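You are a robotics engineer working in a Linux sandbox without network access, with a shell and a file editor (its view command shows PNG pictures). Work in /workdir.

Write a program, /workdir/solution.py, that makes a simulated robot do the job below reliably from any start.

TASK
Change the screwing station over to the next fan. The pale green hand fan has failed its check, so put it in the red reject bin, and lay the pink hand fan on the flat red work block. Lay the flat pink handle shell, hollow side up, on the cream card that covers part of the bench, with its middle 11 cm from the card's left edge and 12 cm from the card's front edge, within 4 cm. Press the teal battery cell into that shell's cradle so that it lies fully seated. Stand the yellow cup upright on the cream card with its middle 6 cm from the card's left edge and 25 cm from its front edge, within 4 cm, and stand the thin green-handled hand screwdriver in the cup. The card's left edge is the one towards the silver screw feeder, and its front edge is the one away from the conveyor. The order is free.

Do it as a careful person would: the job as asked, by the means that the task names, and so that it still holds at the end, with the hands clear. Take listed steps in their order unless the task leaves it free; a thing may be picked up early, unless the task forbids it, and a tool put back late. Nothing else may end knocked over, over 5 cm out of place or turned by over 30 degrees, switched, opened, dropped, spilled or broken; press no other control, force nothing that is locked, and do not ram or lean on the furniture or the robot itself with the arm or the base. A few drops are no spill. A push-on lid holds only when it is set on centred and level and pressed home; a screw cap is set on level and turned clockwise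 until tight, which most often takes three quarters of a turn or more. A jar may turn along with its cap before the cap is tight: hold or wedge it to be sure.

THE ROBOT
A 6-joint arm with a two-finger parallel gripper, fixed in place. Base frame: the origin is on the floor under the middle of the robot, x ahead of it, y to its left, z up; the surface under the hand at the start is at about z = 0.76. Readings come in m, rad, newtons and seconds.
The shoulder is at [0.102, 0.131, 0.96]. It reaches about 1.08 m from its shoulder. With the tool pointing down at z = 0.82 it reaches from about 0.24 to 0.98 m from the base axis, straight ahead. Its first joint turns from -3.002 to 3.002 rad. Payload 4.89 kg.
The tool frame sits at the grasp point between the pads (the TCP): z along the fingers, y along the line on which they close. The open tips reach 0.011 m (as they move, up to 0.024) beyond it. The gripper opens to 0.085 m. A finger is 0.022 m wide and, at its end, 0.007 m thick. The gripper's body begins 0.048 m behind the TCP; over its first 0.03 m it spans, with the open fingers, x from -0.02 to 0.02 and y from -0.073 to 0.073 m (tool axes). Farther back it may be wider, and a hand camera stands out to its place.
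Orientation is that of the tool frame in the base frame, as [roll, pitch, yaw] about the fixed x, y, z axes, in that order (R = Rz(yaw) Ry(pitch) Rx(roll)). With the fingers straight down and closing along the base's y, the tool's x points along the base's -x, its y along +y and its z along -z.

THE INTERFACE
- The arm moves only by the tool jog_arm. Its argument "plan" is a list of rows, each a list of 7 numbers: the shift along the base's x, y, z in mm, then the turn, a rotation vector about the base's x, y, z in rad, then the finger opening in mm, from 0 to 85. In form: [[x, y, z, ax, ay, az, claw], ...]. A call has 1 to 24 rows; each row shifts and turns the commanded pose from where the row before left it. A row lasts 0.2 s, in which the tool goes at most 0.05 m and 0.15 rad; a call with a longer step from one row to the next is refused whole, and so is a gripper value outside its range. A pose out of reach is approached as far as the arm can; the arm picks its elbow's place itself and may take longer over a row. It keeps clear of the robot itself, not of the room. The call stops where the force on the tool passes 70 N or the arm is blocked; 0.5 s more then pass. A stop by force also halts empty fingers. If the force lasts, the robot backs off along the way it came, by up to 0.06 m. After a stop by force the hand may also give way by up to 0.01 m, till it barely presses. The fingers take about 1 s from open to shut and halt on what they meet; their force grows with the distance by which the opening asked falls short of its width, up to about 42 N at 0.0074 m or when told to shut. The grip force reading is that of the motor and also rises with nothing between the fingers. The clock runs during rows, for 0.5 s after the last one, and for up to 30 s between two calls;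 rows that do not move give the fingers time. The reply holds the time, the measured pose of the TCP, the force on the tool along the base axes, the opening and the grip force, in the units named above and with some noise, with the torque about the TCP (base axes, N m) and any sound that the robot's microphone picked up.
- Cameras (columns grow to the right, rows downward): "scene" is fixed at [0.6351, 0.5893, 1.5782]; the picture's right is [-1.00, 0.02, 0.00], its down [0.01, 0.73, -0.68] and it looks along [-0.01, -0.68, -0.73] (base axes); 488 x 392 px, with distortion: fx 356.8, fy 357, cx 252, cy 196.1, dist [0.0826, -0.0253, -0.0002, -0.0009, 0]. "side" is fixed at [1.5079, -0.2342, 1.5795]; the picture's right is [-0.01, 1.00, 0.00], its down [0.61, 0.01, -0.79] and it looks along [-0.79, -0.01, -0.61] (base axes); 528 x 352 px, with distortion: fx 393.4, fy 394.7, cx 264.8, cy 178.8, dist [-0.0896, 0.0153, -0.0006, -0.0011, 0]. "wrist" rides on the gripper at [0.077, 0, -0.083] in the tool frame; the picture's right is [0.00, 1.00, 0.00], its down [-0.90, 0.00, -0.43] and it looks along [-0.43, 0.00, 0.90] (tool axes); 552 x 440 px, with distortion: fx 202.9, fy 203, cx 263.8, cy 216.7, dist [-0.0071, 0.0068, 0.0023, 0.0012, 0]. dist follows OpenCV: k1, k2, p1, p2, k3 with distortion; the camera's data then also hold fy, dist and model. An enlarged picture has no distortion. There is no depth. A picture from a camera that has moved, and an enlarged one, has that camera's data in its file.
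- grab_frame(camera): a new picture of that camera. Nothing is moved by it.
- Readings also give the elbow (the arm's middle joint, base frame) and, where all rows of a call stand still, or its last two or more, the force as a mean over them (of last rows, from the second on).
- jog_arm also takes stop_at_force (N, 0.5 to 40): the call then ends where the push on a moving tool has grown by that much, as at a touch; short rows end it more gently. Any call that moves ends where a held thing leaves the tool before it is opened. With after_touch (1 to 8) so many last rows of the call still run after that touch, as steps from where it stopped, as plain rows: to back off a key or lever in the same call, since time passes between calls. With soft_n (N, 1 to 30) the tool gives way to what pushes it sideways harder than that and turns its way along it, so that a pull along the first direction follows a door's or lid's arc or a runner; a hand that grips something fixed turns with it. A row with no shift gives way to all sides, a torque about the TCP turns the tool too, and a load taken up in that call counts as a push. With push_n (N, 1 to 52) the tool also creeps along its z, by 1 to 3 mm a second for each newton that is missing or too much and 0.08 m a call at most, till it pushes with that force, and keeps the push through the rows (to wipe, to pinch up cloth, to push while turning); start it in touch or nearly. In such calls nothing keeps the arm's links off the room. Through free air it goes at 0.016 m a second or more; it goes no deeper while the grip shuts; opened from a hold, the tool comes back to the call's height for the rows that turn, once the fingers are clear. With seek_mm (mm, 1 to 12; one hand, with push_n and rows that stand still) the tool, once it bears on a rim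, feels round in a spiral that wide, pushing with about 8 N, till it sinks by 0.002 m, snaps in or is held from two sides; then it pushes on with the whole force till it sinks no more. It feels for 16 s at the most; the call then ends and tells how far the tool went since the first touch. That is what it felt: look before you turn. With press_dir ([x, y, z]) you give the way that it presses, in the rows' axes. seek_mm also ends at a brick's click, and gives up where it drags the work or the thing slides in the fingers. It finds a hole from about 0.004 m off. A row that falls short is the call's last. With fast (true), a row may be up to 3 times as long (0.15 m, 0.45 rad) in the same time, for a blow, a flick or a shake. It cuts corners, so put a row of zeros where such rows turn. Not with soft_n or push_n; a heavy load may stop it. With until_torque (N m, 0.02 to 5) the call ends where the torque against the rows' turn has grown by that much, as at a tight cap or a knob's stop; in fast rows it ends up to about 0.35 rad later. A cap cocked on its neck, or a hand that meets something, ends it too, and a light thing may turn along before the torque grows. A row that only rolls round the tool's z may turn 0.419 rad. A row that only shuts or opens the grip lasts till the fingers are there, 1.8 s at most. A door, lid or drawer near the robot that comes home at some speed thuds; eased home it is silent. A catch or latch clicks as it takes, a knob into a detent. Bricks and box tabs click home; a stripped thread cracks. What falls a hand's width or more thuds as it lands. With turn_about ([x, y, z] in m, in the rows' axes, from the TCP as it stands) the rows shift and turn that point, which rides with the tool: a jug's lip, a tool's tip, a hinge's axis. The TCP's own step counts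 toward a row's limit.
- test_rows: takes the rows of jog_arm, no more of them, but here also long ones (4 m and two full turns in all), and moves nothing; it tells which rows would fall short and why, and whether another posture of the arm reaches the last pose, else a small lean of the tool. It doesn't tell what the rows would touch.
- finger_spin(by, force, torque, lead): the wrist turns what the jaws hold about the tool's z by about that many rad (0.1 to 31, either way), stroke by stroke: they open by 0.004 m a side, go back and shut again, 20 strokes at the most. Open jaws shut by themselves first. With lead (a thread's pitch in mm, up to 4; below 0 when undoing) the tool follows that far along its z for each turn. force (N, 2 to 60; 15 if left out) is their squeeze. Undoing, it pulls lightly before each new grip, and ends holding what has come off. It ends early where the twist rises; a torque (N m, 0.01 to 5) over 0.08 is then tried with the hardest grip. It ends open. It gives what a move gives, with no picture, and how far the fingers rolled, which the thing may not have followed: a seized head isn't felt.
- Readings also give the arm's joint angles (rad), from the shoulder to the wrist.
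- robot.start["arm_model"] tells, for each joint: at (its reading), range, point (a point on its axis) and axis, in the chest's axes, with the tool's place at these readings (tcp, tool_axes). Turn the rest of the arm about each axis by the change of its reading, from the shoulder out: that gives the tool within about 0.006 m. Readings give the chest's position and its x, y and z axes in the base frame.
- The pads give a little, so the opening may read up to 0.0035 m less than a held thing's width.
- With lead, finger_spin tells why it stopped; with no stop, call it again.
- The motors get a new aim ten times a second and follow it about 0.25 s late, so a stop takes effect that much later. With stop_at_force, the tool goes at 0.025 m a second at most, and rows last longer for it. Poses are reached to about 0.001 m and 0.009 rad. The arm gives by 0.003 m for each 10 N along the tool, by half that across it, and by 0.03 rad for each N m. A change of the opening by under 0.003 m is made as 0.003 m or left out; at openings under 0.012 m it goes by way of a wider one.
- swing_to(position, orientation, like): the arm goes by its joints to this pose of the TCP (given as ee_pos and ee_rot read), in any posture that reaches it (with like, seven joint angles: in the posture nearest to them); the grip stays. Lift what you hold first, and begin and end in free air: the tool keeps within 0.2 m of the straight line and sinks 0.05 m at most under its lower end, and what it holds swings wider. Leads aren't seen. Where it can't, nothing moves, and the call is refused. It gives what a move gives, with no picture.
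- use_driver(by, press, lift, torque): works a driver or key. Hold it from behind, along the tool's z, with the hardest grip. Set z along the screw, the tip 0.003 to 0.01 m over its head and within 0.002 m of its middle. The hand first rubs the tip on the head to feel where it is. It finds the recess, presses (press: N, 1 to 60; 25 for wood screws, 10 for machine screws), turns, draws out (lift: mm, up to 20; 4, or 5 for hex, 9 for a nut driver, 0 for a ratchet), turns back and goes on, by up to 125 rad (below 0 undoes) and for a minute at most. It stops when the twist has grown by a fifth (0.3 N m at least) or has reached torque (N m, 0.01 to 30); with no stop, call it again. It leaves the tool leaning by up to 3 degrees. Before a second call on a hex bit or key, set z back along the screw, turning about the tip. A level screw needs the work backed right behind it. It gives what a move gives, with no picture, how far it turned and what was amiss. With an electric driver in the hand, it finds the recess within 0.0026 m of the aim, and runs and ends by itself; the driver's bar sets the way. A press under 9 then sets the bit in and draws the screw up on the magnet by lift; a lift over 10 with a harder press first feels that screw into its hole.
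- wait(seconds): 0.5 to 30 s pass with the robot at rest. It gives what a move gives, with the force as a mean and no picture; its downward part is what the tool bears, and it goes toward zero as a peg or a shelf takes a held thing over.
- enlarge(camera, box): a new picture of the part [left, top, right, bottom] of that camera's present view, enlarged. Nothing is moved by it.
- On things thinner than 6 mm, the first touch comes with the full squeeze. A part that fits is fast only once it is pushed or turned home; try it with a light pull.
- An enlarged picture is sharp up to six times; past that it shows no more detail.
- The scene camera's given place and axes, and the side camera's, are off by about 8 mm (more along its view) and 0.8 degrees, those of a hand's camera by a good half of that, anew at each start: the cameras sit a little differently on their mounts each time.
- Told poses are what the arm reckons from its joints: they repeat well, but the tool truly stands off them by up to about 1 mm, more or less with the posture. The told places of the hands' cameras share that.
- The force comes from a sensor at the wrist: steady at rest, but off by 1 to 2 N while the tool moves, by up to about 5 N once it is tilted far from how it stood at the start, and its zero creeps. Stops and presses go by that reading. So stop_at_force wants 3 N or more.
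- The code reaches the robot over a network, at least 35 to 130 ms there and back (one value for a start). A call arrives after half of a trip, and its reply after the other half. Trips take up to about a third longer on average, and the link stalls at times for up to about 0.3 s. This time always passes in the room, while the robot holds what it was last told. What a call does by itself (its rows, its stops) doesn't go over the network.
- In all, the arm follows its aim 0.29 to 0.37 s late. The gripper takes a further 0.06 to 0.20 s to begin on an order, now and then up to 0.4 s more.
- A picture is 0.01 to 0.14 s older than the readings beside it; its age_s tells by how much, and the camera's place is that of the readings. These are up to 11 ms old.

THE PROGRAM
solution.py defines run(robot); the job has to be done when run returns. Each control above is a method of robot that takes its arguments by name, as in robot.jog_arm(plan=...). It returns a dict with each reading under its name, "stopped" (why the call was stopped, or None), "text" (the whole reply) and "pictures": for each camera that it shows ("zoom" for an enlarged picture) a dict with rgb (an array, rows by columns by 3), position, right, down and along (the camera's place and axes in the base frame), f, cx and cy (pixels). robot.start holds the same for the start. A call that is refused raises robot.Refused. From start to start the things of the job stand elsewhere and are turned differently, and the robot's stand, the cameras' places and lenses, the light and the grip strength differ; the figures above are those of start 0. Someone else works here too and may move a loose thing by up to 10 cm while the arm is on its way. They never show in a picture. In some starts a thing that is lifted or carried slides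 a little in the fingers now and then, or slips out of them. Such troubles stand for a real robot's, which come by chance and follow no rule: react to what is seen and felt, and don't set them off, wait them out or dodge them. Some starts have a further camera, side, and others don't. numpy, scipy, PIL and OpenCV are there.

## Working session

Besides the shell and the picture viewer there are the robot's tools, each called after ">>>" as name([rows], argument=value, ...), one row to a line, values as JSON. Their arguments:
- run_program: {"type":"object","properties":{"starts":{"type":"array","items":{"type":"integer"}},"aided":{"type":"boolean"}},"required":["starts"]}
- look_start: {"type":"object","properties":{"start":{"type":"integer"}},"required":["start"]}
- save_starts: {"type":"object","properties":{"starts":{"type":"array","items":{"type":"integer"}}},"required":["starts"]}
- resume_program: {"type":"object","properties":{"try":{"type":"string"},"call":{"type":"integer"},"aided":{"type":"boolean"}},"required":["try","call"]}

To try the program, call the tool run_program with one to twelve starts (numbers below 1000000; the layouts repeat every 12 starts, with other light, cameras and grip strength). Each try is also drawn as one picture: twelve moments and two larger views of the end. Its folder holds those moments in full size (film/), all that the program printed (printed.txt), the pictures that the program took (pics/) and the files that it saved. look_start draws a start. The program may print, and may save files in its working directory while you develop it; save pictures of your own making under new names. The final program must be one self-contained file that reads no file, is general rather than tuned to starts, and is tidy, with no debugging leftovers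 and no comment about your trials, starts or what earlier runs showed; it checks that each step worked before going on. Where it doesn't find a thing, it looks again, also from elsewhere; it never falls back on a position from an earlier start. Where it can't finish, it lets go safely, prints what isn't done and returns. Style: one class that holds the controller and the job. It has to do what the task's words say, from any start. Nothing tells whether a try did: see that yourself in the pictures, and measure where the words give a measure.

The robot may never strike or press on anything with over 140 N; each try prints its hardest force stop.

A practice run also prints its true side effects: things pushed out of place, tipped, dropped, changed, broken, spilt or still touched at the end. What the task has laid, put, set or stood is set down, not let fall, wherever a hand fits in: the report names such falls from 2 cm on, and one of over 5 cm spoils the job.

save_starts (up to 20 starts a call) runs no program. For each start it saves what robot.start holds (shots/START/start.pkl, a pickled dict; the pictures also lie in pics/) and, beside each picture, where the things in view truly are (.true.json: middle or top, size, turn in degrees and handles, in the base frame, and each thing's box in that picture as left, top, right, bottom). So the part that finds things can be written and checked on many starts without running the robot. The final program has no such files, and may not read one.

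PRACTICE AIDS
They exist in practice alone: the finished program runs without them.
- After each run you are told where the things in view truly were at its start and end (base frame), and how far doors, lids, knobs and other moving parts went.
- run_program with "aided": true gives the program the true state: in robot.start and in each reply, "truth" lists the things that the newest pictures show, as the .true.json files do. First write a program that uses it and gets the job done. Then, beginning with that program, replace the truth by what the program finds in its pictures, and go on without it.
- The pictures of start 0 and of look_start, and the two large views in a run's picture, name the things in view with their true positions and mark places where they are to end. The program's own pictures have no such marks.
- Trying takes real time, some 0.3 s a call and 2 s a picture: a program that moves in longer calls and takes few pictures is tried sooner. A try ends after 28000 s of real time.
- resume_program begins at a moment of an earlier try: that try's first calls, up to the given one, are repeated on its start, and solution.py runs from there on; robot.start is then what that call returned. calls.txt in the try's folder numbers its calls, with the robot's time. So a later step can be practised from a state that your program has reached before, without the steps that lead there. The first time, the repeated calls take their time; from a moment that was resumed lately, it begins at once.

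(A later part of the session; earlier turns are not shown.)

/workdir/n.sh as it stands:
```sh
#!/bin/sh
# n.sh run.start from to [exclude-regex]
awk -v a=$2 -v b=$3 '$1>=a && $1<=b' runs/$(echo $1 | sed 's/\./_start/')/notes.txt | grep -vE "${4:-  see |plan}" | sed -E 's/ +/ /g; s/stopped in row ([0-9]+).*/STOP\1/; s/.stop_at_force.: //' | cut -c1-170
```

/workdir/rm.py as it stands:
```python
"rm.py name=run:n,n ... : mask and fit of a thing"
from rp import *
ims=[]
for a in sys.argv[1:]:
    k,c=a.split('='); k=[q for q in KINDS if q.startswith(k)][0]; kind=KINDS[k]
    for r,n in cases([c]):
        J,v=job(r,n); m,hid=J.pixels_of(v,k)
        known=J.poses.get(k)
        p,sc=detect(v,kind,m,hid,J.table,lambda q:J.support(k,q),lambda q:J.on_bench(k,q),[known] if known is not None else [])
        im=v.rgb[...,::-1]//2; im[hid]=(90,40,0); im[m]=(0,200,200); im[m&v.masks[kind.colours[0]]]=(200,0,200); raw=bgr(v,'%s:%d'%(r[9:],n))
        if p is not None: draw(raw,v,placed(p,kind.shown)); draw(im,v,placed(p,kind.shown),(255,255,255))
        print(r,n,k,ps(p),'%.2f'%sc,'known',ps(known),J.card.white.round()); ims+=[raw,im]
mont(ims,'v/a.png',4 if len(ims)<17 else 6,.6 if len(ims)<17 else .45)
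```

>>> run_program(starts=[48,49,50,51,52,53,54,55,56,57,58,59], aided=true)

```text
start 48: the program ran to its end; ended at 350 s after 188 calls; force stops 0; side effects: none; picture: runs/009_start48/film.png
truly, at the start (base frame, m): finished hand fan middle [0.847, -0.214, 0.81], turned -135.0 degrees; reject bin top [0.786, 0.142, 0.764], turned 58.0 degrees; screwless hand fan middle [0.685, -0.485, 0.784], turned -57.0 degrees; red work block top [0.848, -0.212, 0.79], turned -135.0 degrees; handle shell middle [0.528, -0.206, 0.766], turned -42.0 degrees; cream card cover top [0.615, -0.587, 0.76], turned -135.0 degrees; battery cell middle [0.601, -0.194, 0.769], turned 43.0 degrees; handle shell top [0.517, -0.196, 0.762], turned -42.0 degrees; screw cup middle [0.678, -0.032, 0.81], turned 28.0 degrees; small screwdriver middle [0.68, -0.242, 0.764], turned -136.0 degrees; screw cup top [0.678, -0.032, 0.764], turned 28.0 degrees; electric screwdriver middle [0.542, -0.397, 0.779], turned -130.0 degrees; start lever middle [0.563, -0.417, 0.779], turned to -0.0 degrees (shut 0.0, open 6.0); driver bit middle [0.631, -0.292, 0.777], turned to -0.0 degrees (shut 0.0, open 360.0)
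truly, at the end (base frame, m): finished hand fan middle [0.817, 0.12, 0.787], turned 148.0 degrees; reject bin top [0.786, 0.142, 0.764], turned 58.0 degrees; screwless hand fan middle [0.84, -0.194, 0.813], turned -42.0 degrees; red work block top [0.849, -0.212, 0.79], turned -135.0 degrees; handle shell middle [0.637, -0.461, 0.766], turned -46.0 degrees; cream card cover top [0.615, -0.587, 0.76], turned -135.0 degrees; battery cell middle [0.628, -0.452, 0.771], turned 44.0 degrees; handle shell top [0.626, -0.45, 0.762], turned -46.0 degrees; screw cup middle [0.766, -0.517, 0.81], turned -8.0 degrees; small screwdriver middle [0.784, -0.52, 0.834], turned 84.0 degrees; screw cup top [0.766, -0.517, 0.764], turned -8.0 degrees; feeder switch middle [0.987, -0.467, 0.915], turned to 12.0 degrees (shut -12.0, open 12.0); start lever middle [0.563, -0.417, 0.779], turned to -0.0 degrees (shut 0.0, open 6.0); electric screwdriver middle [0.542, -0.397, 0.779], turned -130.0 degrees; rail brush middle [0.98, -0.4, 0.884], turned to -0.0 degrees (shut -30.0, open 30.0); screw feeder middle [0.965, -0.385, 0.836], turned -135.0 degrees
truly, parts that move: start lever turns from 0 (shut) to 6 (open) degrees: -0 at the start, -0 to -0 on the way, -0 at the end; driver bit turns from 0 (shut) to 360 (open) degrees: -0 at the start, -0 to -0 on the way, -0 at the end; fan head turns from 0 (shut) to 80 (open) degrees: 40 at the start, 0 to 40.2 on the way, 40.2 at the end; fan impeller turns from 0 (shut) to 360 (open) degrees: -0 at the start, -1.4 to -0 on the way, -0.1 at the end; feeder switch turns from -12 (shut) to 12 (open) degrees: 12 at the start, 12 to 12 on the way, 12 at the end; rail brush turns from -30 (shut) to 30 (open) degrees: -0 at the start, -0 to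 -0 on the way, -0 at the end; feeder drum turns from 0 (shut) to 360 (open) degrees: -0 at the start, -0 to -0 on the way, -0 at the end; fan button slides from 0 (shut) to 1 (open) mm: -0 at the start, -0 to -0 on the way, -0 at the end
 72  145.4 TROUBLE the shell slipped out of the fingers

start 49: the program ran to its end; ended at 680 s after 330 calls; force stops 4, the hardest at 70 N; side effects: power switch was changed; driver plug is still touched; picture: runs/009_start49/film.png
truly, at the start (base frame, m): finished hand fan middle [0.847, -0.214, 0.81], turned -135.0 degrees; reject bin top [0.947, 0.106, 0.764], turned -26.0 degrees; screwless hand fan middle [0.685, -0.485, 0.784], turned -57.0 degrees; red work block top [0.848, -0.212, 0.79], turned -135.0 degrees; handle shell middle [0.451, -0.104, 0.766], turned 44.0 degrees; cream card cover top [0.615, -0.587, 0.76], turned -135.0 degrees; battery cell middle [0.601, -0.194, 0.769], turned 43.0 degrees; handle shell top [0.44, -0.114, 0.762], turned 44.0 degrees; screw cup middle [0.699, -0.043, 0.81], turned -68.0 degrees; small screwdriver middle [0.68, -0.242, 0.764], turned -136.0 degrees; screw cup top [0.699, -0.043, 0.764], turned -68.0 degrees; electric screwdriver middle [0.542, -0.397, 0.779], turned -130.0 degrees; start lever middle [0.563, -0.417, 0.779], turned to -0.0 degrees (shut 0.0, open 6.0); driver bit middle [0.631, -0.292, 0.777], turned to -0.0 degrees (shut 0.0, open 360.0)
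truly, at the end (base frame, m): finished hand fan middle [0.957, 0.138, 0.787], turned -116.0 degrees; reject bin top [0.947, 0.106, 0.764], turned -26.0 degrees; screwless hand fan middle [0.84, -0.191, 0.813], turned -42.0 degrees; red work block top [0.848, -0.212, 0.79], turned -135.0 degrees; handle shell middle [0.638, -0.445, 0.766], turned 14.0 degrees; cream card cover top [0.615, -0.587, 0.76], turned -135.0 degrees; battery cell middle [0.624, -0.448, 0.771], turned 104.0 degrees; handle shell top [0.623, -0.449, 0.762], turned 14.0 degrees; screw cup middle [0.763, -0.51, 0.81], turned -107.0 degrees; small screwdriver middle [0.781, -0.505, 0.834], turned 89.0 degrees; screw cup top [0.763, -0.51, 0.764], turned -107.0 degrees; screwdriver plug middle [0.554, -0.929, 0.905], turned -135.0 degrees; power switch middle [0.494, -0.983, 0.907], turned to 27.9 degrees (shut -28.0, open 28.0); belt switch middle [0.445, -1.032, 0.895], turned to -28.0 degrees (shut -28.0, open 28.0); screwdriver cord middle [0.447, -0.736, 0.772]; fan head middle [0.268, -0.884, 0.788], turned to 0.0 degrees (shut 0.0, open 80.0)
truly, parts that move: start lever turns from 0 (shut) to 6 (open) degrees: -0 at the start, -0 to -0 on the way, -0 at the end; driver bit turns from 0 (shut) to 360 (open) degrees: -0 at the start, -0 to -0 on the way, -0 at the end; fan head turns from 0 (shut) to 80 (open) degrees: 40 at the start, 0 to 40.2 on the way, 0 at the end; fan head turns from 0 (shut) to 80 (open) degrees: 40 at the start, 40 to 40 on the way, 40 at the end; fan head turns from 0 (shut) to 80 (open) degrees: 0 at the start, 0 to 0 on the way, 0 at the end; fan impeller turns from 0 (shut) to 360 (open) degrees: -0 at the start, -0.4 to -0 on the way, -0.1 at the end; rail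 brush turns from -30 (shut) to 30 (open) degrees: -0 at the start, -0 to -0 on the way, -0 at the end; feeder drum turns from 0 (shut) to 360 (open) degrees: -0 at the start, -0 to -0 on the way, -0 at the end
 42   76.1 TROUBLE the green fan slipped out of the fingers
 95  180.2 TROUBLE the shell slipped out of the fingers
108  203.5 TROUBLE the fingers did not close on it as they should
203  406.1 TROUBLE the battery is nowhere to be seen
CAPPED

start 50: the program ran to its end; ended at 337 s after 169 calls; force stops 0; side effects: none; picture: runs/009_start50/film.png
truly, at the start (base frame, m): finished hand fan middle [0.882, -0.249, 0.81], turned -135.0 degrees; reject bin top [1.008, 0.243, 0.764], turned -127.0 degrees; screwless hand fan middle [0.721, -0.52, 0.784], turned -57.0 degrees; red work block top [0.884, -0.247, 0.79], turned -135.0 degrees; handle shell middle [0.452, -0.406, 0.766], turned 172.0 degrees; cream card cover top [0.651, -0.622, 0.76], turned -135.0 degrees; battery cell middle [0.636, -0.23, 0.769], turned 43.0 degrees; handle shell top [0.467, -0.409, 0.762], turned 172.0 degrees; screw cup middle [0.733, -0.12, 0.81], turned 70.0 degrees; small screwdriver middle [0.716, -0.278, 0.764], turned -136.0 degrees; screw cup top [0.733, -0.12, 0.764], turned 70.0 degrees
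truly, at the end (base frame, m): finished hand fan middle [0.975, 0.287, 0.788], turned -32.0 degrees; reject bin top [1.008, 0.243, 0.764], turned -127.0 degrees; screwless hand fan middle [0.877, -0.229, 0.813], turned -42.0 degrees; red work block top [0.884, -0.247, 0.79], turned -135.0 degrees; handle shell middle [0.67, -0.487, 0.766], turned -164.0 degrees; cream card cover top [0.651, -0.622, 0.76], turned -135.0 degrees; battery cell middle [0.687, -0.482, 0.771], turned 105.0 degrees; handle shell top [0.685, -0.483, 0.762], turned -164.0 degrees; screw cup middle [0.798, -0.548, 0.81], turned 59.0 degrees; small screwdriver middle [0.817, -0.546, 0.834], turned 87.0 degrees; screw cup top [0.798, -0.548, 0.764], turned 59.0 degrees; start lever middle [0.599, -0.452, 0.779], turned to -0.0 degrees (shut 0.0, open 6.0); feeder switch middle [1.023, -0.502, 0.915], turned to 12.0 degrees (shut -12.0, open 12.0); electric screwdriver middle [0.577, -0.433, 0.779], turned -130.0 degrees; rail brush middle [1.015, -0.436, 0.884], turned to -0.0 degrees (shut -30.0, open 30.0); screw feeder middle [1.0, -0.421, 0.836], turned -135.0 degrees
truly, parts that move: fan head turns from 0 (shut) to 80 (open) degrees: 40 at the start, 0 to 40.1 on the way, 40.1 at the end; start lever turns from 0 (shut) to 6 (open) degrees: -0 at the start, -0 to -0 on the way, -0 at the end; fan head turns from 0 (shut) to 80 (open) degrees: 40 at the start, 40 to 40 on the way, 40 at the end; fan head turns from 0 (shut) to 80 (open) degrees: 0 at the start, 0 to 0 on the way, 0 at the end; fan impeller turns from 0 (shut) to 360 (open) degrees: -0 at the start, -2 to -0 on the way, -2 at the end; rail brush turns from -30 (shut) to 30 (open) degrees: -0 at the start, -0 to -0 on the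 way, -0 at the end; feeder switch turns from -12 (shut) to 12 (open) degrees: 12 at the start, 12 to 12 on the way, 12 at the end; feeder drum turns from 0 (shut) to 360 (open) degrees: -0 at the start, -0 to -0 on the way, -0 at the end

start 51: the program ran to its end; ended at 345 s after 170 calls; force stops 0; side effects: none; picture: runs/009_start51/film.png
truly, at the start (base frame, m): finished hand fan middle [0.812, -0.178, 0.81], turned -135.0 degrees; reject bin top [0.877, 0.218, 0.764], turned -164.0 degrees; screwless hand fan middle [0.65, -0.449, 0.784], turned -57.0 degrees; red work block top [0.813, -0.177, 0.79], turned -135.0 degrees; handle shell middle [0.473, -0.234, 0.766], turned -87.0 degrees; cream card cover top [0.58, -0.551, 0.76], turned -135.0 degrees; battery cell middle [0.565, -0.159, 0.769], turned 43.0 degrees; handle shell top [0.472, -0.219, 0.762], turned -87.0 degrees; screw cup middle [0.678, -0.06, 0.81], turned 114.0 degrees; small screwdriver middle [0.645, -0.207, 0.764], turned -136.0 degrees; screw cup top [0.678, -0.06, 0.764], turned 114.0 degrees; driver bit middle [0.596, -0.257, 0.777], turned to -0.0 degrees (shut 0.0, open 360.0); electric screwdriver middle [0.506, -0.362, 0.779], turned -130.0 degrees; start lever middle [0.528, -0.382, 0.779], turned to -0.0 degrees (shut 0.0, open 6.0); fan head middle [0.749, -0.24, 0.81], turned to 0.0 degrees (shut 0.0, open 80.0); trim strip middle [0.819, -0.171, 0.829], turned -135.0 degrees
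truly, at the end (base frame, m): finished hand fan middle [0.869, 0.254, 0.787], turned -74.0 degrees; reject bin top [0.877, 0.218, 0.764], turned -164.0 degrees; screwless hand fan middle [0.807, -0.158, 0.813], turned -42.0 degrees; red work block top [0.813, -0.177, 0.79], turned -135.0 degrees; handle shell middle [0.604, -0.423, 0.766], turned -106.0 degrees; cream card cover top [0.58, -0.551, 0.76], turned -135.0 degrees; battery cell middle [0.608, -0.408, 0.771], turned -16.0 degrees; handle shell top [0.608, -0.408, 0.762], turned -106.0 degrees; screw cup middle [0.729, -0.479, 0.81], turned 82.0 degrees; small screwdriver middle [0.747, -0.485, 0.834], turned 76.0 degrees; screw cup top [0.729, -0.479, 0.764], turned 82.0 degrees; feeder switch middle [0.952, -0.432, 0.915], turned to 12.0 degrees (shut -12.0, open 12.0); start lever middle [0.528, -0.382, 0.779], turned to -0.0 degrees (shut 0.0, open 6.0); rail brush middle [0.945, -0.365, 0.884], turned to -0.0 degrees (shut -30.0, open 30.0); electric screwdriver middle [0.506, -0.362, 0.779], turned -130.0 degrees; feeder drum middle [0.98, -0.4, 0.846], turned to -0.0 degrees (shut 0.0, open 360.0)
truly, parts that move: driver bit turns from 0 (shut) to 360 (open) degrees: -0 at the start, -0 to -0 on the way, -0 at the end; start lever turns from 0 (shut) to 6 (open) degrees: -0 at the start, -0 to -0 on the way, -0 at the end; fan head turns from 0 (shut) to 80 (open) degrees: 0 at the start, 0 to 40.1 on the way, 40.1 at the end; fan impeller turns from 0 (shut) to 360 (open) degrees: -0 at the start, -1.4 to -0 on the way, -1.4 at the end; feeder switch turns from -12 (shut) to 12 (open) degrees: 12 at the start, 12 to 12 on the way, 12 at the end; rail brush turns from -30 (shut) to 30 (open)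 degrees: -0 at the start, -0 to -0 on the way, -0 at the end; feeder drum turns from 0 (shut) to 360 (open) degrees: -0 at the start, -0 to -0 on the way, -0 at the end; fan button slides from 0 (shut) to 1 (open) mm: -0 at the start, -0 to -0 on the way, -0 at the end

start 52: the program ran to its end; ended at 321 s after 166 calls; force stops 0; side effects: none; picture: runs/009_start52/film.png
truly, at the start (base frame, m): finished hand fan middle [0.847, -0.214, 0.81], turned -135.0 degrees; reject bin top [0.885, 0.148, 0.764], turned 76.0 degrees; screwless hand fan middle [0.685, -0.485, 0.784], turned -57.0 degrees; red work block top [0.848, -0.212, 0.79], turned -135.0 degrees; handle shell middle [0.423, -0.219, 0.766], turned -107.0 degrees; cream card cover top [0.615, -0.587, 0.76], turned -135.0 degrees; battery cell middle [0.601, -0.194, 0.769], turned 43.0 degrees; handle shell top [0.428, -0.205, 0.762], turned -107.0 degrees; screw cup middle [0.722, -0.1, 0.81], turned 40.0 degrees; small screwdriver middle [0.68, -0.242, 0.764], turned -136.0 degrees; screw cup top [0.722, -0.1, 0.764], turned 40.0 degrees
truly, at the end (base frame, m): finished hand fan middle [0.921, 0.139, 0.787], turned 166.0 degrees; reject bin top [0.885, 0.148, 0.764], turned 76.0 degrees; screwless hand fan middle [0.841, -0.194, 0.813], turned -42.0 degrees; red work block top [0.849, -0.212, 0.79], turned -135.0 degrees; handle shell middle [0.641, -0.46, 0.766], turned -105.0 degrees; cream card cover top [0.615, -0.587, 0.76], turned -135.0 degrees; battery cell middle [0.644, -0.448, 0.771], turned -15.0 degrees; handle shell top [0.645, -0.446, 0.762], turned -105.0 degrees; screw cup middle [0.766, -0.515, 0.81], turned 21.0 degrees; small screwdriver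 middle [0.785, -0.517, 0.834], turned 96.0 degrees; screw cup top [0.766, -0.515, 0.764], turned 21.0 degrees; feeder switch middle [0.987, -0.467, 0.915], turned to 12.0 degrees (shut -12.0, open 12.0); start lever middle [0.563, -0.417, 0.779], turned to -0.0 degrees (shut 0.0, open 6.0); rail brush middle [0.98, -0.4, 0.884], turned to -0.0 degrees (shut -30.0, open 30.0); electric screwdriver middle [0.542, -0.397, 0.779], turned -130.0 degrees; screw feeder middle [0.965, -0.385, 0.836], turned -135.0 degrees
truly, parts that move: fan head turns from 0 (shut) to 80 (open) degrees: 40 at the start, 0 to 40.1 on the way, 40.1 at the end; start lever turns from 0 (shut) to 6 (open) degrees: -0 at the start, -0 to -0 on the way, -0 at the end; power switch turns from -28 (shut) to 28 (open) degrees: 28 at the start, 28 to 28 on the way, 28 at the end; fan impeller turns from 0 (shut) to 360 (open) degrees: -0 at the start, -1.3 to -0 on the way, -1.3 at the end; feeder switch turns from -12 (shut) to 12 (open) degrees: 12 at the start, 12 to 12 on the way, 12 at the end; rail brush turns from -30 (shut) to 30 (open) degrees: -0 at the start, -0 to -0 on the way, -0 at the end; feeder drum turns from 0 (shut) to 360 (open) degrees: -0 at the start, -0 to -0 on the way, -0 at the end; fan button slides from 0 (shut) to 1 (open) mm: -0 at the start, -0 to -0 on the way, -0 at the end

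start 53: the program ran to its end; ended at 344 s after 180 calls; force stops 0; side effects: none; picture: runs/009_start53/film.png
truly, at the start (base frame, m): finished hand fan middle [0.847, -0.214, 0.81], turned -135.0 degrees; screwless hand fan middle [0.685, -0.485, 0.784], turned -57.0 degrees; red work block top [0.848, -0.212, 0.79], turned -135.0 degrees; handle shell middle [0.357, -0.242, 0.766], turned 180.0 degrees; cream card cover top [0.615, -0.587, 0.76], turned -135.0 degrees; battery cell middle [0.601, -0.194, 0.769], turned 43.0 degrees; handle shell top [0.372, -0.242, 0.762], turned 180.0 degrees; screw cup middle [0.729, -0.088, 0.81], turned 82.0 degrees; small screwdriver middle [0.68, -0.242, 0.764], turned -136.0 degrees; screw cup top [0.729, -0.088, 0.764], turned 82.0 degrees
truly, at the end (base frame, m): finished hand fan middle [0.945, 0.263, 0.787], turned -30.0 degrees; screwless hand fan middle [0.842, -0.195, 0.813], turned -42.0 degrees; red work block top [0.849, -0.212, 0.79], turned -135.0 degrees; handle shell middle [0.638, -0.464, 0.766], turned -165.0 degrees; cream card cover top [0.615, -0.587, 0.76], turned -135.0 degrees; battery cell middle [0.653, -0.46, 0.771], turned 105.0 degrees; handle shell top [0.653, -0.46, 0.762], turned -165.0 degrees; screw cup middle [0.765, -0.519, 0.81], turned 64.0 degrees; small screwdriver middle [0.783, -0.524, 0.834], turned 72.0 degrees; screw cup top [0.765, -0.519, 0.764], turned 64.0 degrees; feeder switch middle [0.987, -0.467, 0.915], turned to 12.0 degrees (shut -12.0, open 12.0); start lever middle [0.563, -0.417, 0.779], turned to -0.0 degrees (shut 0.0, open 6.0); electric screwdriver middle [0.542, -0.397, 0.779], turned -130.0 degrees; rail brush middle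 [0.98, -0.4, 0.884], turned to -0.0 degrees (shut -30.0, open 30.0); screw feeder middle [0.965, -0.385, 0.836], turned -135.0 degrees; feeder drum middle [1.015, -0.436, 0.846], turned to -0.0 degrees (shut 0.0, open 360.0)
truly, parts that move: fan head turns from 0 (shut) to 80 (open) degrees: 40 at the start, 0 to 40.1 on the way, 40.1 at the end; start lever turns from 0 (shut) to 6 (open) degrees: -0 at the start, -0 to -0 on the way, -0 at the end; power switch turns from -28 (shut) to 28 (open) degrees: 28 at the start, 28 to 28 on the way, 28 at the end; fan head turns from 0 (shut) to 80 (open) degrees: 40 at the start, 40 to 40 on the way, 40 at the end; fan head turns from 0 (shut) to 80 (open) degrees: 0 at the start, 0 to 0 on the way, 0 at the end; fan impeller turns from 0 (shut) to 360 (open) degrees: -0 at the start, -1.9 to -0 on the way, -0 at the end; rail brush turns from -30 (shut) to 30 (open) degrees: -0 at the start, -0 to -0 on the way, -0 at the end; feeder switch turns from -12 (shut) to 12 (open) degrees: 12 at the start, 12 to 12 on the way, 12 at the end

start 54: the program ran to its end; ended at 365 s after 192 calls; force stops 0; side effects: none; picture: runs/009_start54/film.png
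truly, at the start (base frame, m): finished hand fan middle [0.847, -0.214, 0.81], turned -135.0 degrees; reject bin top [1.018, 0.202, 0.764], turned 127.0 degrees; screwless hand fan middle [0.685, -0.485, 0.784], turned -57.0 degrees; red work block top [0.848, -0.212, 0.79], turned -135.0 degrees; handle shell middle [0.319, -0.327, 0.766], turned 82.0 degrees; cream card cover top [0.615, -0.587, 0.76], turned -135.0 degrees; battery cell middle [0.601, -0.194, 0.769], turned 43.0 degrees; handle shell top [0.317, -0.342, 0.762], turned 82.0 degrees; screw cup middle [0.67, -0.057, 0.81], turned -71.0 degrees; small screwdriver middle [0.68, -0.243, 0.764], turned -137.0 degrees; screw cup top [0.67, -0.057, 0.764], turned -71.0 degrees; electric screwdriver middle [0.542, -0.398, 0.779], turned -130.0 degrees
truly, at the end (base frame, m): finished hand fan middle [0.997, 0.184, 0.787], turned 38.0 degrees; reject bin top [1.018, 0.202, 0.764], turned 127.0 degrees; screwless hand fan middle [0.84, -0.194, 0.813], turned -42.0 degrees; red work block top [0.848, -0.212, 0.79], turned -135.0 degrees; handle shell middle [0.639, -0.46, 0.766], turned 105.0 degrees; cream card cover top [0.615, -0.587, 0.76], turned -135.0 degrees; battery cell middle [0.642, -0.474, 0.771], turned 15.0 degrees; handle shell top [0.643, -0.474, 0.762], turned 105.0 degrees; screw cup middle [0.763, -0.516, 0.81], turned -108.0 degrees; small screwdriver middle [0.782, -0.518, 0.834], turned 85.0 degrees; screw cup top [0.763, -0.516, 0.764], turned -108.0 degrees; feeder switch middle [0.987, -0.467, 0.915], turned to 12.0 degrees (shut -12.0, open 12.0); start lever middle [0.563, -0.417, 0.779], turned to -0.0 degrees (shut 0.0, open 6.0); electric screwdriver middle [0.542, -0.398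, 0.779], turned -130.0 degrees; rail brush middle [0.98, -0.401, 0.884], turned to -0.0 degrees (shut -30.0, open 30.0); screw feeder middle [0.965, -0.386, 0.836], turned -135.0 degrees
truly, parts that move: power switch turns from -28 (shut) to 28 (open) degrees: 28 at the start, 28 to 28 on the way, 28 at the end; belt switch turns from -28 (shut) to 28 (open) degrees: -28 at the start, -28 to -28 on the way, -28 at the end; fan head turns from 0 (shut) to 80 (open) degrees: 0 at the start, 0 to 40.1 on the way, 40.1 at the end; fan impeller turns from 0 (shut) to 360 (open) degrees: -0 at the start, -0.8 to -0 on the way, -0.1 at the end; start lever turns from 0 (shut) to 6 (open) degrees: -0 at the start, -0 to -0 on the way, -0 at the end; fan head turns from 0 (shut) to 80 (open) degrees: 40 at the start, 40 to 40 on the way, 40 at the end; fan head turns from 0 (shut) to 80 (open) degrees: 0 at the start, 0 to 0 on the way, 0 at the end; rail brush turns from -30 (shut) to 30 (open) degrees: -0 at the start, -0 to -0 on the way, -0 at the end

start 55: the program ran to its end; ended at 380 s after 205 calls; force stops 0; side effects: fan doesn't lie flat; picture: runs/009_start55/film.png
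truly, at the start (base frame, m): finished hand fan middle [0.812, -0.178, 0.81], turned -135.0 degrees; reject bin top [0.922, 0.176, 0.764], turned 84.0 degrees; screwless hand fan middle [0.65, -0.449, 0.784], turned -57.0 degrees; red work block top [0.813, -0.177, 0.79], turned -135.0 degrees; handle shell middle [0.366, -0.383, 0.766], turned 36.0 degrees; cream card cover top [0.58, -0.551, 0.76], turned -135.0 degrees; battery cell middle [0.565, -0.159, 0.769], turned 43.0 degrees; handle shell top [0.354, -0.392, 0.762], turned 36.0 degrees; screw cup middle [0.636, -0.004, 0.81], turned -89.0 degrees; small screwdriver middle [0.645, -0.207, 0.764], turned -136.0 degrees; screw cup top [0.636, -0.004, 0.764], turned -89.0 degrees; screwdriver cord middle [0.411, -0.699, 0.772]; electric screwdriver middle [0.506, -0.362, 0.779], turned -130.0 degrees; start lever middle [0.528, -0.382, 0.779], turned to -0.0 degrees (shut 0.0, open 6.0); trim strip middle [0.163, -0.778, 0.801], turned -45.0 degrees; fan button middle [0.19, -0.788, 0.784], slid to -0.0 (shut 0.0, open 0.001)
truly, at the end (base frame, m): finished hand fan middle [0.95, 0.172, 0.787], turned 174.0 degrees; reject bin top [0.922, 0.176, 0.764], turned 84.0 degrees; screwless hand fan middle [0.809, -0.159, 0.812], turned -35.0 degrees; red work block top [0.813, -0.177, 0.79], turned -135.0 degrees; handle shell middle [0.601, -0.428, 0.766], turned 45.0 degrees; cream card cover top [0.58, -0.551, 0.76], turned -135.0 degrees; battery cell middle [0.589, -0.439, 0.771], turned -45.0 degrees; handle shell top [0.591, -0.439, 0.762], turned 45.0 degrees; screw cup middle [0.727, -0.481, 0.81], turned -134.0 degrees; small screwdriver middle [0.746, -0.482, 0.834], turned 92.0 degrees; screw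 cup top [0.727, -0.481, 0.764], turned -134.0 degrees; feeder switch middle [0.952, -0.432, 0.915], turned to 12.0 degrees (shut -12.0, open 12.0); start lever middle [0.528, -0.382, 0.779], turned to -0.0 degrees (shut 0.0, open 6.0); rail brush middle [0.945, -0.365, 0.884], turned to -0.0 degrees (shut -30.0, open 30.0); electric screwdriver middle [0.506, -0.362, 0.779], turned -130.0 degrees; feeder drum middle [0.98, -0.4, 0.846], turned to -0.0 degrees (shut 0.0, open 360.0)
truly, parts that move: start lever turns from 0 (shut) to 6 (open) degrees: -0 at the start, -0 to -0 on the way, -0 at the end; fan button slides from 0 (shut) to 1 (open) mm: -0 at the start, -0 to -0 on the way, -0 at the end; fan impeller turns from 0 (shut) to 360 (open) degrees: -0 at the start, -0.3 to -0 on the way, -0.3 at the end; fan head turns from 0 (shut) to 80 (open) degrees: 40 at the start, 0 to 80 on the way, 80 at the end; power switch turns from -28 (shut) to 28 (open) degrees: 28 at the start, 28 to 28 on the way, 28 at the end; driver bit turns from 0 (shut) to 360 (open) degrees: -0 at the start, -0 to -0 on the way, -0 at the end; rail brush turns from -30 (shut) to 30 (open) degrees: -0 at the start, -0 to -0 on the way, -0 at the end; feeder drum turns from 0 (shut) to 360 (open) degrees: -0 at the start, -0 to -0 on the way, -0 at the end
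 44   78.6 TROUBLE the green fan slipped out of the fingers
 78  143.2 TROUBLE the pink fan slipped out of the fingers

start 56: the program ran to its end; ended at 324 s after 166 calls; force stops 0; side effects: none; picture: runs/009_start56/film.png
truly, at the start (base frame, m): finished hand fan middle [0.812, -0.178, 0.81], turned -135.0 degrees; reject bin top [0.892, 0.271, 0.764], turned -11.0 degrees; screwless hand fan middle [0.65, -0.449, 0.784], turned -57.0 degrees; red work block top [0.813, -0.177, 0.79], turned -135.0 degrees; handle shell middle [0.474, -0.176, 0.766], turned 103.0 degrees; cream card cover top [0.58, -0.551, 0.76], turned -135.0 degrees; battery cell middle [0.565, -0.159, 0.769], turned 43.0 degrees; handle shell top [0.477, -0.191, 0.762], turned 103.0 degrees; screw cup middle [0.679, -0.03, 0.81], turned 156.0 degrees; small screwdriver middle [0.645, -0.207, 0.764], turned -136.0 degrees; screw cup top [0.679, -0.03, 0.764], turned 156.0 degrees; electric screwdriver middle [0.506, -0.362, 0.779], turned -130.0 degrees; driver bit middle [0.596, -0.257, 0.777], turned to -0.0 degrees (shut 0.0, open 360.0); start lever middle [0.528, -0.382, 0.779], turned to -0.0 degrees (shut 0.0, open 6.0); fan head middle [0.749, -0.24, 0.81], turned to 0.0 degrees (shut 0.0, open 80.0)
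truly, at the end (base frame, m): finished hand fan middle [0.892, 0.303, 0.787], turned -100.0 degrees; reject bin top [0.892, 0.271, 0.764], turned -11.0 degrees; screwless hand fan middle [0.805, -0.156, 0.813], turned -42.0 degrees; red work block top [0.813, -0.177, 0.79], turned -135.0 degrees; handle shell middle [0.602, -0.42, 0.766], turned 106.0 degrees; cream card cover top [0.58, -0.551, 0.76], turned -135.0 degrees; battery cell middle [0.607, -0.435, 0.771], turned 16.0 degrees; handle shell top [0.606, -0.435, 0.762], turned 106.0 degrees; screw cup middle [0.73, -0.477, 0.81], turned 111.0 degrees; small screwdriver middle [0.746, -0.473, 0.834], turned 85.0 degrees; screw cup top [0.73, -0.477, 0.764], turned 111.0 degrees; feeder switch middle [0.952, -0.432, 0.915], turned to 12.0 degrees (shut -12.0, open 12.0); start lever middle [0.528, -0.382, 0.779], turned to -0.0 degrees (shut 0.0, open 6.0); rail brush middle [0.945, -0.365, 0.884], turned to -0.0 degrees (shut -30.0, open 30.0); electric screwdriver middle [0.506, -0.362, 0.779], turned -130.0 degrees; screw feeder middle [0.93, -0.35, 0.836], turned -135.0 degrees
truly, parts that move: driver bit turns from 0 (shut) to 360 (open) degrees: -0 at the start, -0 to -0 on the way, -0 at the end; start lever turns from 0 (shut) to 6 (open) degrees: -0 at the start, -0 to -0 on the way, -0 at the end; fan head turns from 0 (shut) to 80 (open) degrees: 0 at the start, 0 to 40.1 on the way, 40.1 at the end; fan head turns from 0 (shut) to 80 (open) degrees: 40 at the start, 40 to 40 on the way, 40 at the end; fan head turns from 0 (shut) to 80 (open) degrees: 0 at the start, 0 to 0 on the way, 0 at the end; feeder switch turns from -12 (shut) to 12 (open) degrees: 12 at the start, 12 to 12 on the way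, 12 at the end; rail brush turns from -30 (shut) to 30 (open) degrees: -0 at the start, -0 to -0 on the way, -0 at the end; feeder drum turns from 0 (shut) to 360 (open) degrees: -0 at the start, -0 to -0 on the way, -0 at the end

start 57: the program ran to its end; ended at 342 s after 176 calls; force stops 0; side effects: none; picture: runs/009_start57/film.png
truly, at the start (base frame, m): finished hand fan middle [0.812, -0.178, 0.81], turned -135.0 degrees; reject bin top [0.967, 0.178, 0.764], turned 70.0 degrees; screwless hand fan middle [0.65, -0.449, 0.784], turned -57.0 degrees; red work block top [0.813, -0.177, 0.79], turned -135.0 degrees; handle shell middle [0.442, -0.095, 0.766], turned 140.0 degrees; cream card cover top [0.58, -0.551, 0.76], turned -135.0 degrees; battery cell middle [0.565, -0.159, 0.769], turned 43.0 degrees; handle shell top [0.454, -0.105, 0.762], turned 140.0 degrees; screw cup middle [0.71, -0.048, 0.81], turned -60.0 degrees; small screwdriver middle [0.645, -0.207, 0.764], turned -136.0 degrees; screw cup top [0.71, -0.048, 0.764], turned -60.0 degrees
truly, at the end (base frame, m): finished hand fan middle [0.939, 0.184, 0.787], turned -19.0 degrees; screwless hand fan middle [0.806, -0.159, 0.813], turned -41.0 degrees; red work block top [0.813, -0.177, 0.79], turned -135.0 degrees; handle shell middle [0.605, -0.42, 0.766], turned 135.0 degrees; cream card cover top [0.58, -0.551, 0.76], turned -135.0 degrees; battery cell middle [0.616, -0.431, 0.771], turned 45.0 degrees; handle shell top [0.616, -0.431, 0.762], turned 135.0 degrees; screw cup middle [0.731, -0.475, 0.81], turned -76.0 degrees; small screwdriver middle [0.749, -0.481, 0.834], turned 74.0 degrees; screw cup top [0.731, -0.475, 0.764], turned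 -76.0 degrees; feeder switch middle [0.952, -0.432, 0.915], turned to 12.0 degrees (shut -12.0, open 12.0); start lever middle [0.528, -0.382, 0.779], turned to -0.0 degrees (shut 0.0, open 6.0); rail brush middle [0.945, -0.365, 0.884], turned to -0.0 degrees (shut -30.0, open 30.0); electric screwdriver middle [0.506, -0.362, 0.779], turned -130.0 degrees; feeder drum middle [0.98, -0.4, 0.846], turned to -0.0 degrees (shut 0.0, open 360.0); screw feeder middle [0.93, -0.35, 0.836], turned -135.0 degrees
truly, parts that move: fan head turns from 0 (shut) to 80 (open) degrees: 40 at the start, 0 to 40.1 on the way, 40.1 at the end; start lever turns from 0 (shut) to 6 (open) degrees: -0 at the start, -0 to -0 on the way, -0 at the end; direction switch slides from 0 (shut) to 8 (open) mm: -0 at the start, -0 to -0 on the way, -0 at the end; power switch turns from -28 (shut) to 28 (open) degrees: 28 at the start, 28 to 28 on the way, 28 at the end; fan head turns from 0 (shut) to 80 (open) degrees: 40 at the start, 40 to 40 on the way, 40 at the end; fan head turns from 0 (shut) to 80 (open) degrees: 0 at the start, 0 to 0 on the way, 0 at the end; fan impeller turns from 0 (shut) to 360 (open) degrees: -0 at the start, -1.8 to -0 on the way, -1.8 at the end; feeder switch turns from -12 (shut) to 12 (open) degrees: 12 at the start, 12 to 12 on the way, 12 at the end

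start 58: the program ran to its end; ended at 329 s after 173 calls; force stops 0; side effects: none; picture: runs/009_start58/film.png
truly, at the start (base frame, m): finished hand fan middle [0.847, -0.284, 0.81], turned -135.0 degrees; reject bin top [1.015, 0.074, 0.764], turned -78.0 degrees; screwless hand fan middle [0.685, -0.555, 0.784], turned -57.0 degrees; red work block top [0.849, -0.283, 0.79], turned -135.0 degrees; handle shell middle [0.542, -0.318, 0.766], turned 73.0 degrees; cream card cover top [0.615, -0.657, 0.76], turned -135.0 degrees; battery cell middle [0.601, -0.265, 0.769], turned 43.0 degrees; handle shell top [0.538, -0.333, 0.762], turned 73.0 degrees; screw cup middle [0.711, -0.127, 0.81], turned 56.0 degrees; small screwdriver middle [0.68, -0.313, 0.764], turned -136.0 degrees; screw cup top [0.711, -0.127, 0.764], turned 56.0 degrees
truly, at the end (base frame, m): finished hand fan middle [0.989, 0.068, 0.787], turned 13.0 degrees; reject bin top [1.015, 0.074, 0.764], turned -78.0 degrees; screwless hand fan middle [0.84, -0.265, 0.813], turned -42.0 degrees; red work block top [0.849, -0.283, 0.79], turned -135.0 degrees; handle shell middle [0.64, -0.531, 0.766], turned 73.0 degrees; cream card cover top [0.615, -0.657, 0.76], turned -135.0 degrees; battery cell middle [0.635, -0.547, 0.771], turned -16.0 degrees; handle shell top [0.635, -0.545, 0.762], turned 73.0 degrees; screw cup middle [0.767, -0.589, 0.81], turned 41.0 degrees; small screwdriver middle [0.785, -0.596, 0.834], turned 69.0 degrees; screw cup top [0.767, -0.589, 0.764], turned 41.0 degrees; start lever middle [0.563, -0.488, 0.779], turned to -0.0 degrees (shut 0.0, open 6.0); feeder switch middle [0.988, -0.538, 0.915], turned to 12.0 degrees (shut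 -12.0, open 12.0); electric screwdriver middle [0.542, -0.468, 0.779], turned -130.0 degrees; rail brush middle [0.98, -0.471, 0.884], turned to -0.0 degrees (shut -30.0, open 30.0); driver bit middle [0.631, -0.363, 0.777], turned to -0.0 degrees (shut 0.0, open 360.0)
truly, parts that move: fan head turns from 0 (shut) to 80 (open) degrees: 40 at the start, 0 to 40 on the way, 40 at the end; start lever turns from 0 (shut) to 6 (open) degrees: -0 at the start, -0 to -0 on the way, -0 at the end; driver bit turns from 0 (shut) to 360 (open) degrees: -0 at the start, -0 to -0 on the way, -0 at the end; fan impeller turns from 0 (shut) to 360 (open) degrees: -0 at the start, -1.2 to -0 on the way, -1.2 at the end; feeder switch turns from -12 (shut) to 12 (open) degrees: 12 at the start, 12 to 12 on the way, 12 at the end; rail brush turns from -30 (shut) to 30 (open) degrees: -0 at the start, -0 to -0 on the way, -0 at the end; feeder drum turns from 0 (shut) to 360 (open) degrees: -0 at the start, -0 to -0 on the way, -0 at the end; fan button slides from 0 (shut) to 1 (open) mm: -0 at the start, -0 to -0 on the way, -0 at the end

start 59: the program ran to its end; ended at 606 s after 301 calls; force stops 13, the hardest at 76 N; side effects: power switch was changed; picture: runs/009_start59/film.png
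truly, at the start (base frame, m): finished hand fan middle [0.882, -0.178, 0.81], turned -135.0 degrees; reject bin top [1.001, 0.152, 0.764], turned 137.0 degrees; screwless hand fan middle [0.721, -0.449, 0.784], turned -57.0 degrees; red work block top [0.884, -0.177, 0.79], turned -135.0 degrees; handle shell middle [0.551, -0.061, 0.766], turned 94.0 degrees; cream card cover top [0.651, -0.551, 0.76], turned -135.0 degrees; battery cell middle [0.636, -0.159, 0.769], turned 43.0 degrees; handle shell top [0.552, -0.076, 0.762], turned 94.0 degrees; screw cup middle [0.745, -0.035, 0.81], turned -1.0 degrees; small screwdriver middle [0.716, -0.207, 0.764], turned -136.0 degrees; screw cup top [0.745, -0.035, 0.764], turned -1.0 degrees
truly, at the end (base frame, m): finished hand fan middle [0.984, 0.129, 0.787], turned 48.0 degrees; reject bin top [1.001, 0.152, 0.764], turned 137.0 degrees; screwless hand fan middle [0.877, -0.157, 0.813], turned -42.0 degrees; red work block top [0.884, -0.177, 0.79], turned -135.0 degrees; handle shell middle [0.675, -0.421, 0.766], turned 75.0 degrees; cream card cover top [0.651, -0.551, 0.76], turned -135.0 degrees; battery cell middle [0.672, -0.436, 0.771], turned -15.0 degrees; handle shell top [0.671, -0.436, 0.762], turned 75.0 degrees; screw cup middle [0.802, -0.477, 0.81], turned -31.0 degrees; small screwdriver middle [0.813, -0.492, 0.834], turned -23.0 degrees; screw cup top [0.802, -0.477, 0.764], turned -31.0 degrees; screwdriver plug middle [0.59, -0.894, 0.906], turned -135.0 degrees; power switch middle [0.529, -0.947, 0.907], turned to 27.9 degrees (shut -28.0, open 28.0); belt switch middle [0.48, -0.996, 0.895], turned to -28.0 degrees (shut -28.0, open 28.0); screwdriver cord middle [0.481, -0.699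, 0.772]; fan head middle [0.304, -0.848, 0.788], turned to 0.0 degrees (shut 0.0, open 80.0)
truly, parts that move: fan head turns from 0 (shut) to 80 (open) degrees: 40 at the start, 0 to 40.4 on the way, 0 at the end; start lever turns from 0 (shut) to 6 (open) degrees: -0 at the start, -0 to -0 on the way, -0 at the end; direction switch slides from 0 (shut) to 8 (open) mm: -0 at the start, -0 to -0 on the way, -0 at the end; driver bit turns from 0 (shut) to 360 (open) degrees: -0 at the start, -0 to -0 on the way, -0 at the end; fan impeller turns from 0 (shut) to 360 (open) degrees: -0 at the start, -1.6 to -0 on the way, -0.1 at the end; feeder switch turns from -12 (shut) to 12 (open) degrees: 12 at the start, 12 to 12 on the way, 12 at the end; rail brush turns from -30 (shut) to 30 (open) degrees: -0 at the start, -0 to -0 on the way, -0 at the end; feeder drum turns from 0 (shut) to 360 (open) degrees: -0 at the start, -0 to -0 on the way, -0 at the end
181  359.8 TROUBLE it did not come to rest where it should
237  473.6 TROUBLE the arm was stopped in row 23: the force on the tool passed its limit at 74 N (the readings
239  478.0 TROUBLE the arm was stopped in row 6: the force on the tool passed its limit at 75 N (the readings 
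241  482.3 TROUBLE the arm was stopped in row 7: the force on the tool passed its limit at 76 N (the readings 
Not done: the screwdriver is not in its place (cup): the arm was stopped in row 7: the force on the tool passed its limit at 75 N (the readings are from after the stop); the commanded pose is now the measured one.
```

```bash
cd /workdir && ./n.sh 009.49 114 135 "plan|held|jog [0-9] " | cut -c1-130; echo ...; ./n.sh 009.49 135 340 "plan|held|  see |SEE|jog" | cut -c1-110 | tr '\n' '|'; echo; grep "passed its" runs/009_start49/notes.txt | tr -s ' ' | cut -c1-100 | head
```

```text
116 218.9 still shell True
118 222.3 truth shell [0.471, -0.146, 0.766] 37.0 1 
119 223.8 put
120 228.6 jog 20 [0.6348, -0.4512, 0.8156] F [0.0, -0.4, -0.3] g 34.0 0.0385 22.2 
121 228.6 load shell False [0. 0. 0.] 0.0 0.91 0.91
122 231.8 jog 21 {4.5} [0.6345, -0.45, 0.7875] F [-0.2, -0.9, 0.6] g 34.0 0.0385 21.7 STOP12
122 231.8 let_go
124 234.7 locate shell
125 238.4 jog 15 [0.6345, -0.4499, 0.9195] F [-0.1, -0.5, -1.1] g 85.0 0.0851 0.0 
126 238.4 SEE shell True (0.6357 -0.4419 0.7631 y14.2 p0 t0) 0.98 d8.2
126 238.4 is_done shell True
126 238.4 locate battery
127 241.9 jog 12 [0.5999, -0.1904, 0.9235] F [0.2, 0.1, -0.3] g 85.0 0.0851 0.0 
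128 241.9 SEE battery True (0.5976 -0.1898 0.7609 y133.1 p-0 t0) 0.98 d2.3
128 241.9 see screwdriver True (0.6773 -0.2385 0.7609 y-46.8 p-0 t0) 0.96 d1.8
128 241.9 is_done battery False
128 241.9 pick battery
130 244.4 SEE battery True (0.5983 -0.1894 0.7609 y133.2 p-0 t0) 0.95 d0.8
133 248.3 still battery True
...
136 253.5 put|140 260.2 load battery False [ 0. -0. 0.] 0.0 0.71 0.79|141 263.3 let_go|142 264.6 truth battery [0.624, -0.448, 0.771] 104.0 90 |143 266.2 locate battery|146 269.9 press_battery|151 283.6 locate battery|203 406.1 TROUBLE the battery is nowhere to be seen|204 407.9 locate cup|206 411.6 is_done cup False|206 411.6 pick cup|211 419.7 still cup True|214 426.1 put|217 432.4 load cup False [-0. 0. 0.] 0.0 0.85 0.96|218 435.2 let_go|220 437.9 locate cup|222 440.0 is_done cup True|222 440.0 locate screwdriver|224 443.7 is_done screwdriver False|224 443.7 pick screwdriver|229 449.9 still screwdriver True|231 454.4 truth screwdriver [0.682, -0.241, 0.765] -136.0 90 |232 456.1 put|236 465.4 still cup True|238 467.3 load screwdriver False [ 0. -0. 0.] 0.0 0.41 0.49|239 473.9 let_go|240 475.1 truth screwdriver [0.78, -0.507, 0.834] 97.0 26 |246 488.9 find_at_cup True 0.81 [0.04 0.002 0.128]|246 488.9 is_done screwdriver True|246 488.9 locate green fan|249 495.8 is_done green fan True|249 495.8 locate pink fan|251 499.7 is_done pink fan True|251 499.7 locate shell|253 503.5 is_done shell True|253 503.5 locate battery|302 622.9 TROUBLE the battery is nowhere to be seen|303 624.7 locate cup|306 631.5 is_done cup True|306 631.5 locate screwdriver|307 637.0 HEARD click|310 639.6 HEARD click|324 669.2 TROUBLE the arm was STOP24|325 670.8 locate screwdriver|326 672.6 TROUBLE the arm was STOP6|327 674.3 locate screwdriver|328 676.1 TROUBLE the arm was STOP6|329 677.8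 locate screwdriver|330 679.6 TROUBLE the arm was STOP6|330 679.6 end cpu 61|
324 669.2 TROUBLE the arm was stopped in row 24: the force on the tool passed its limit at 70 N (the
326 672.6 jog 6 [0.5139, -0.9314, 0.9326] F [-2.1, 1.1, 3.5] g 85.0 0.086 0.3 stopped in row 6: the 
326 672.6 TROUBLE the arm was stopped in row 6: the force on the tool passed its limit at 70 N (the 
328 676.1 jog 6 [0.5126, -0.9318, 0.9319] F [-1.2, -0.3, 3.5] g 85.0 0.086 0.9 stopped in row 6: the
328 676.1 TROUBLE the arm was stopped in row 6: the force on the tool passed its limit at 70 N (the 
330 679.6 jog 6 [0.5132, -0.9317, 0.9319] F [-1.3, 2.2, 4.1] g 85.0 0.086 0.1 stopped in row 6: the 
330 679.6 TROUBLE the arm was stopped in row 6: the force on the tool passed its limit at 70 N (the 
```

```bash
cd /workdir && export OMP_NUM_THREADS=1 && ./n.sh 009.49 143 160 "plan|held|jog" | cut -c1-110; echo ...; ./n.sh 009.49 246 324 "plan|held|jog" | grep screwdriver| cut -c1-110; echo; ./n.sh 009.59 140 237 "plan|held|jog|  see [^s]|see shell" | cut -c1-110; python3 rm.py batt=009.49:145,153,154 screw=009.49:308,309
```

```text
143 266.2 locate battery
145 269.9 SEE battery True (0.6223 -0.4441 0.7609 y14.3 p-0 t0) 0.99 d9.2
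145 269.9 see shell True (0.6352 -0.4401 0.7631 y14.0 p0 t0) 0.96 d6.7
146 269.9 SEE shell True (0.6352 -0.4401 0.7631 y14.0 p0 t0) 0.97 d0.1
146 269.9 press_battery
151 283.6 locate battery
153 287.3 SEE battery False (0.6223 -0.4441 0.7609 y14.3 p-0 t0) 0.99 kept
158 292.7 see screwdriver True (0.6778 -0.2372 0.7609 y-46.9 p-0 t0) 0.96 d1.4
160 296.6 see electric driver True (0.5407 -0.3896 0.7609 y48.6 p-0 t0) 0.85 d3.1
...
246 488.9 is_done screwdriver True
255 506.0 see screwdriver True (0.5208 -1.0387 0.7609 y45.7 p-0 t0) 0.78 d601.1
306 631.5 locate screwdriver
308 637.0 SEE screwdriver False (0.5208 -1.0387 0.7609 y45.7 p-0 t0) 0.78 kept
315 646.2 see screwdriver True (1.0132 -0.4982 0.7609 y-4.7 p-0 t0) 0.62
317 651.2 SEE screwdriver False LOST
323 663.1 see screwdriver True (0.5142 -1.0554 0.7609 y-133.5 p-0 t0) 0.87

141 287.3 load cup False [0. 0. 0.] 0.0 0.96 1.00
142 290.7 let_go
144 293.6 locate cup
146 296.0 SEE cup True (0.8042 -0.4760 0.7605 y-0.0 p-0 t0) 0.99 d1.8
146 296.0 is_done cup True
146 296.0 locate screwdriver
148 299.9 SEE screwdriver True (0.7169 -0.2062 0.7605 y-46.4 p-0 t0) 0.97 d0.6
148 299.9 is_done screwdriver False
148 299.9 pick screwdriver
151 308.4 SEE screwdriver True (0.7165 -0.2063 0.7605 y-46.0 p-0 t0) 0.96 d0.3
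154 312.5 still screwdriver True
157 318.8 put
160 329.0 SEE cup True (0.8031 -0.4758 0.7605 y-0.3 p-0 t0) 0.82 d1.1
162 331.8 load screwdriver True [-1. 0. 0.8] -9.7 0.67 0.86
164 333.8 load screwdriver False [0. 0. 0.] 0.0 0.82 0.83
165 336.2 truth cup [0.804, -0.489, 0.815] -15.0 10 MOVED 14
166 337.7 truth cup [0.803, -0.48, 0.81] -15.0 0 MOVED 10
167 337.7 load screwdriver False [0. 0. 0.] 0.0 0.80 0.83
169 340.5 SEE cup True (0.8042 -0.4801 0.7605 y-1.6 p-0 t0) 0.89 d4.5
171 343.4 load screwdriver False [0. 0. 0.] 0.0 0.80 0.83
172 345.9 truth cup [0.818, -0.499, 0.817] -13.0 22 MOVED 25
173 347.7 truth cup [0.807, -0.483, 0.81] -16.0 0 MOVED 21
174 347.7 load screwdriver False [0. 0. 0.] 0.0 0.74 0.83
176 350.5 SEE cup True (0.8083 -0.4829 0.7605 y1.0 p-0 t0) 0.88 d5.0
178 353.4 load screwdriver False [0. 0. 0.] 0.0 0.74 0.83
179 357.6 truth cup [0.829, -0.501, 0.81] -16.0 0 MOVED 28
181 359.8 load screwdriver False [0. 0. 0.] 0.0 0.73 0.83
181 359.8 TROUBLE it did not come to rest where it should
182 361.7 put
184 366.6 load screwdriver False [0. 0. 0.] 0.0 0.84 0.93
185 370.5 let_go
186 371.7 HEARD thud
186 371.7 truth screwdriver [0.714, -0.203, 0.764] 59.0 90 MOVED 20
187 373.5 locate screwdriver
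189 375.4 SEE screwdriver True (0.7145 -0.2022 0.7605 y149.8 p-0 t0) 0.97 d5.6
189 375.4 is_done screwdriver False
189 375.4 pick screwdriver
191 377.8 SEE screwdriver True (0.7145 -0.2030 0.7605 y150.3 p-0 t0) 0.96 d0.8
194 381.6 still screwdriver True
197 388.4 put
199 392.4 SEE cup True (0.8291 -0.5009 0.7605 y2.3 p-0 t0) 0.86 d27.5
201 395.6 load screwdriver False [ 0. -0. 0.] 0.0 0.79 0.86
202 402.5 let_go
203 403.6 truth screwdriver [0.844, -0.513, 0.834] -4.0 26 
206 409.0 find_at_cup False 
206 409.0 locate screwdriver
208 411.5 SEE screwdriver False (0.8465 -0.5148 0.8351 y142.6 p67 t67) 0.00 kept
223 439.0 see screwdriver True (0.2742 -1.2785 0.7605 y-147.1 p-0 t0) 0.70
226 445.5 SEE screwdriver False LOST
227 445.5 see screwdriver True (0.4681 -1.0972 0.7605 y-134.1 p-0 t0) 0.90
228 449.2 HEARD click
229 449.2 SEE screwdriver False (0.4681 -1.0972 0.7605 y-134.1 p-0 t0) 0.90 kept
231 455.3 HEARD click
236 467.4 see screwdriver True (0.5698 -0.9832 0.7605 y-149.7 p-0 t0) 0.84
237 473.6 TROUBLE the arm was STOP23
009_start49 145 battery (0.6223 -0.4441 0.7609 y14.3 p-0 t0) 0.99 known (0.6188 -0.4497 0.7674 y-165.9 p-0 t0) [182. 174. 167.]
009_start49 153 battery None 0.00 known (0.6223 -0.4441 0.7609 y14.3 p-0 t0) [182. 174. 167.]
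009_start49 154 battery None 0.00 known None [182. 174. 167.]
009_start49 308 screwdriver (0.5178 -1.0293 0.7609 y48.0 p-0 t0) 0.56 known (0.5208 -1.0387 0.7609 y45.7 p-0 t0) [182. 174. 167.]
009_start49 309 screwdriver (0.6125 -0.9347 0.7609 y46.7 p-0 t0) 0.65 known None [182. 174. 167.]
```

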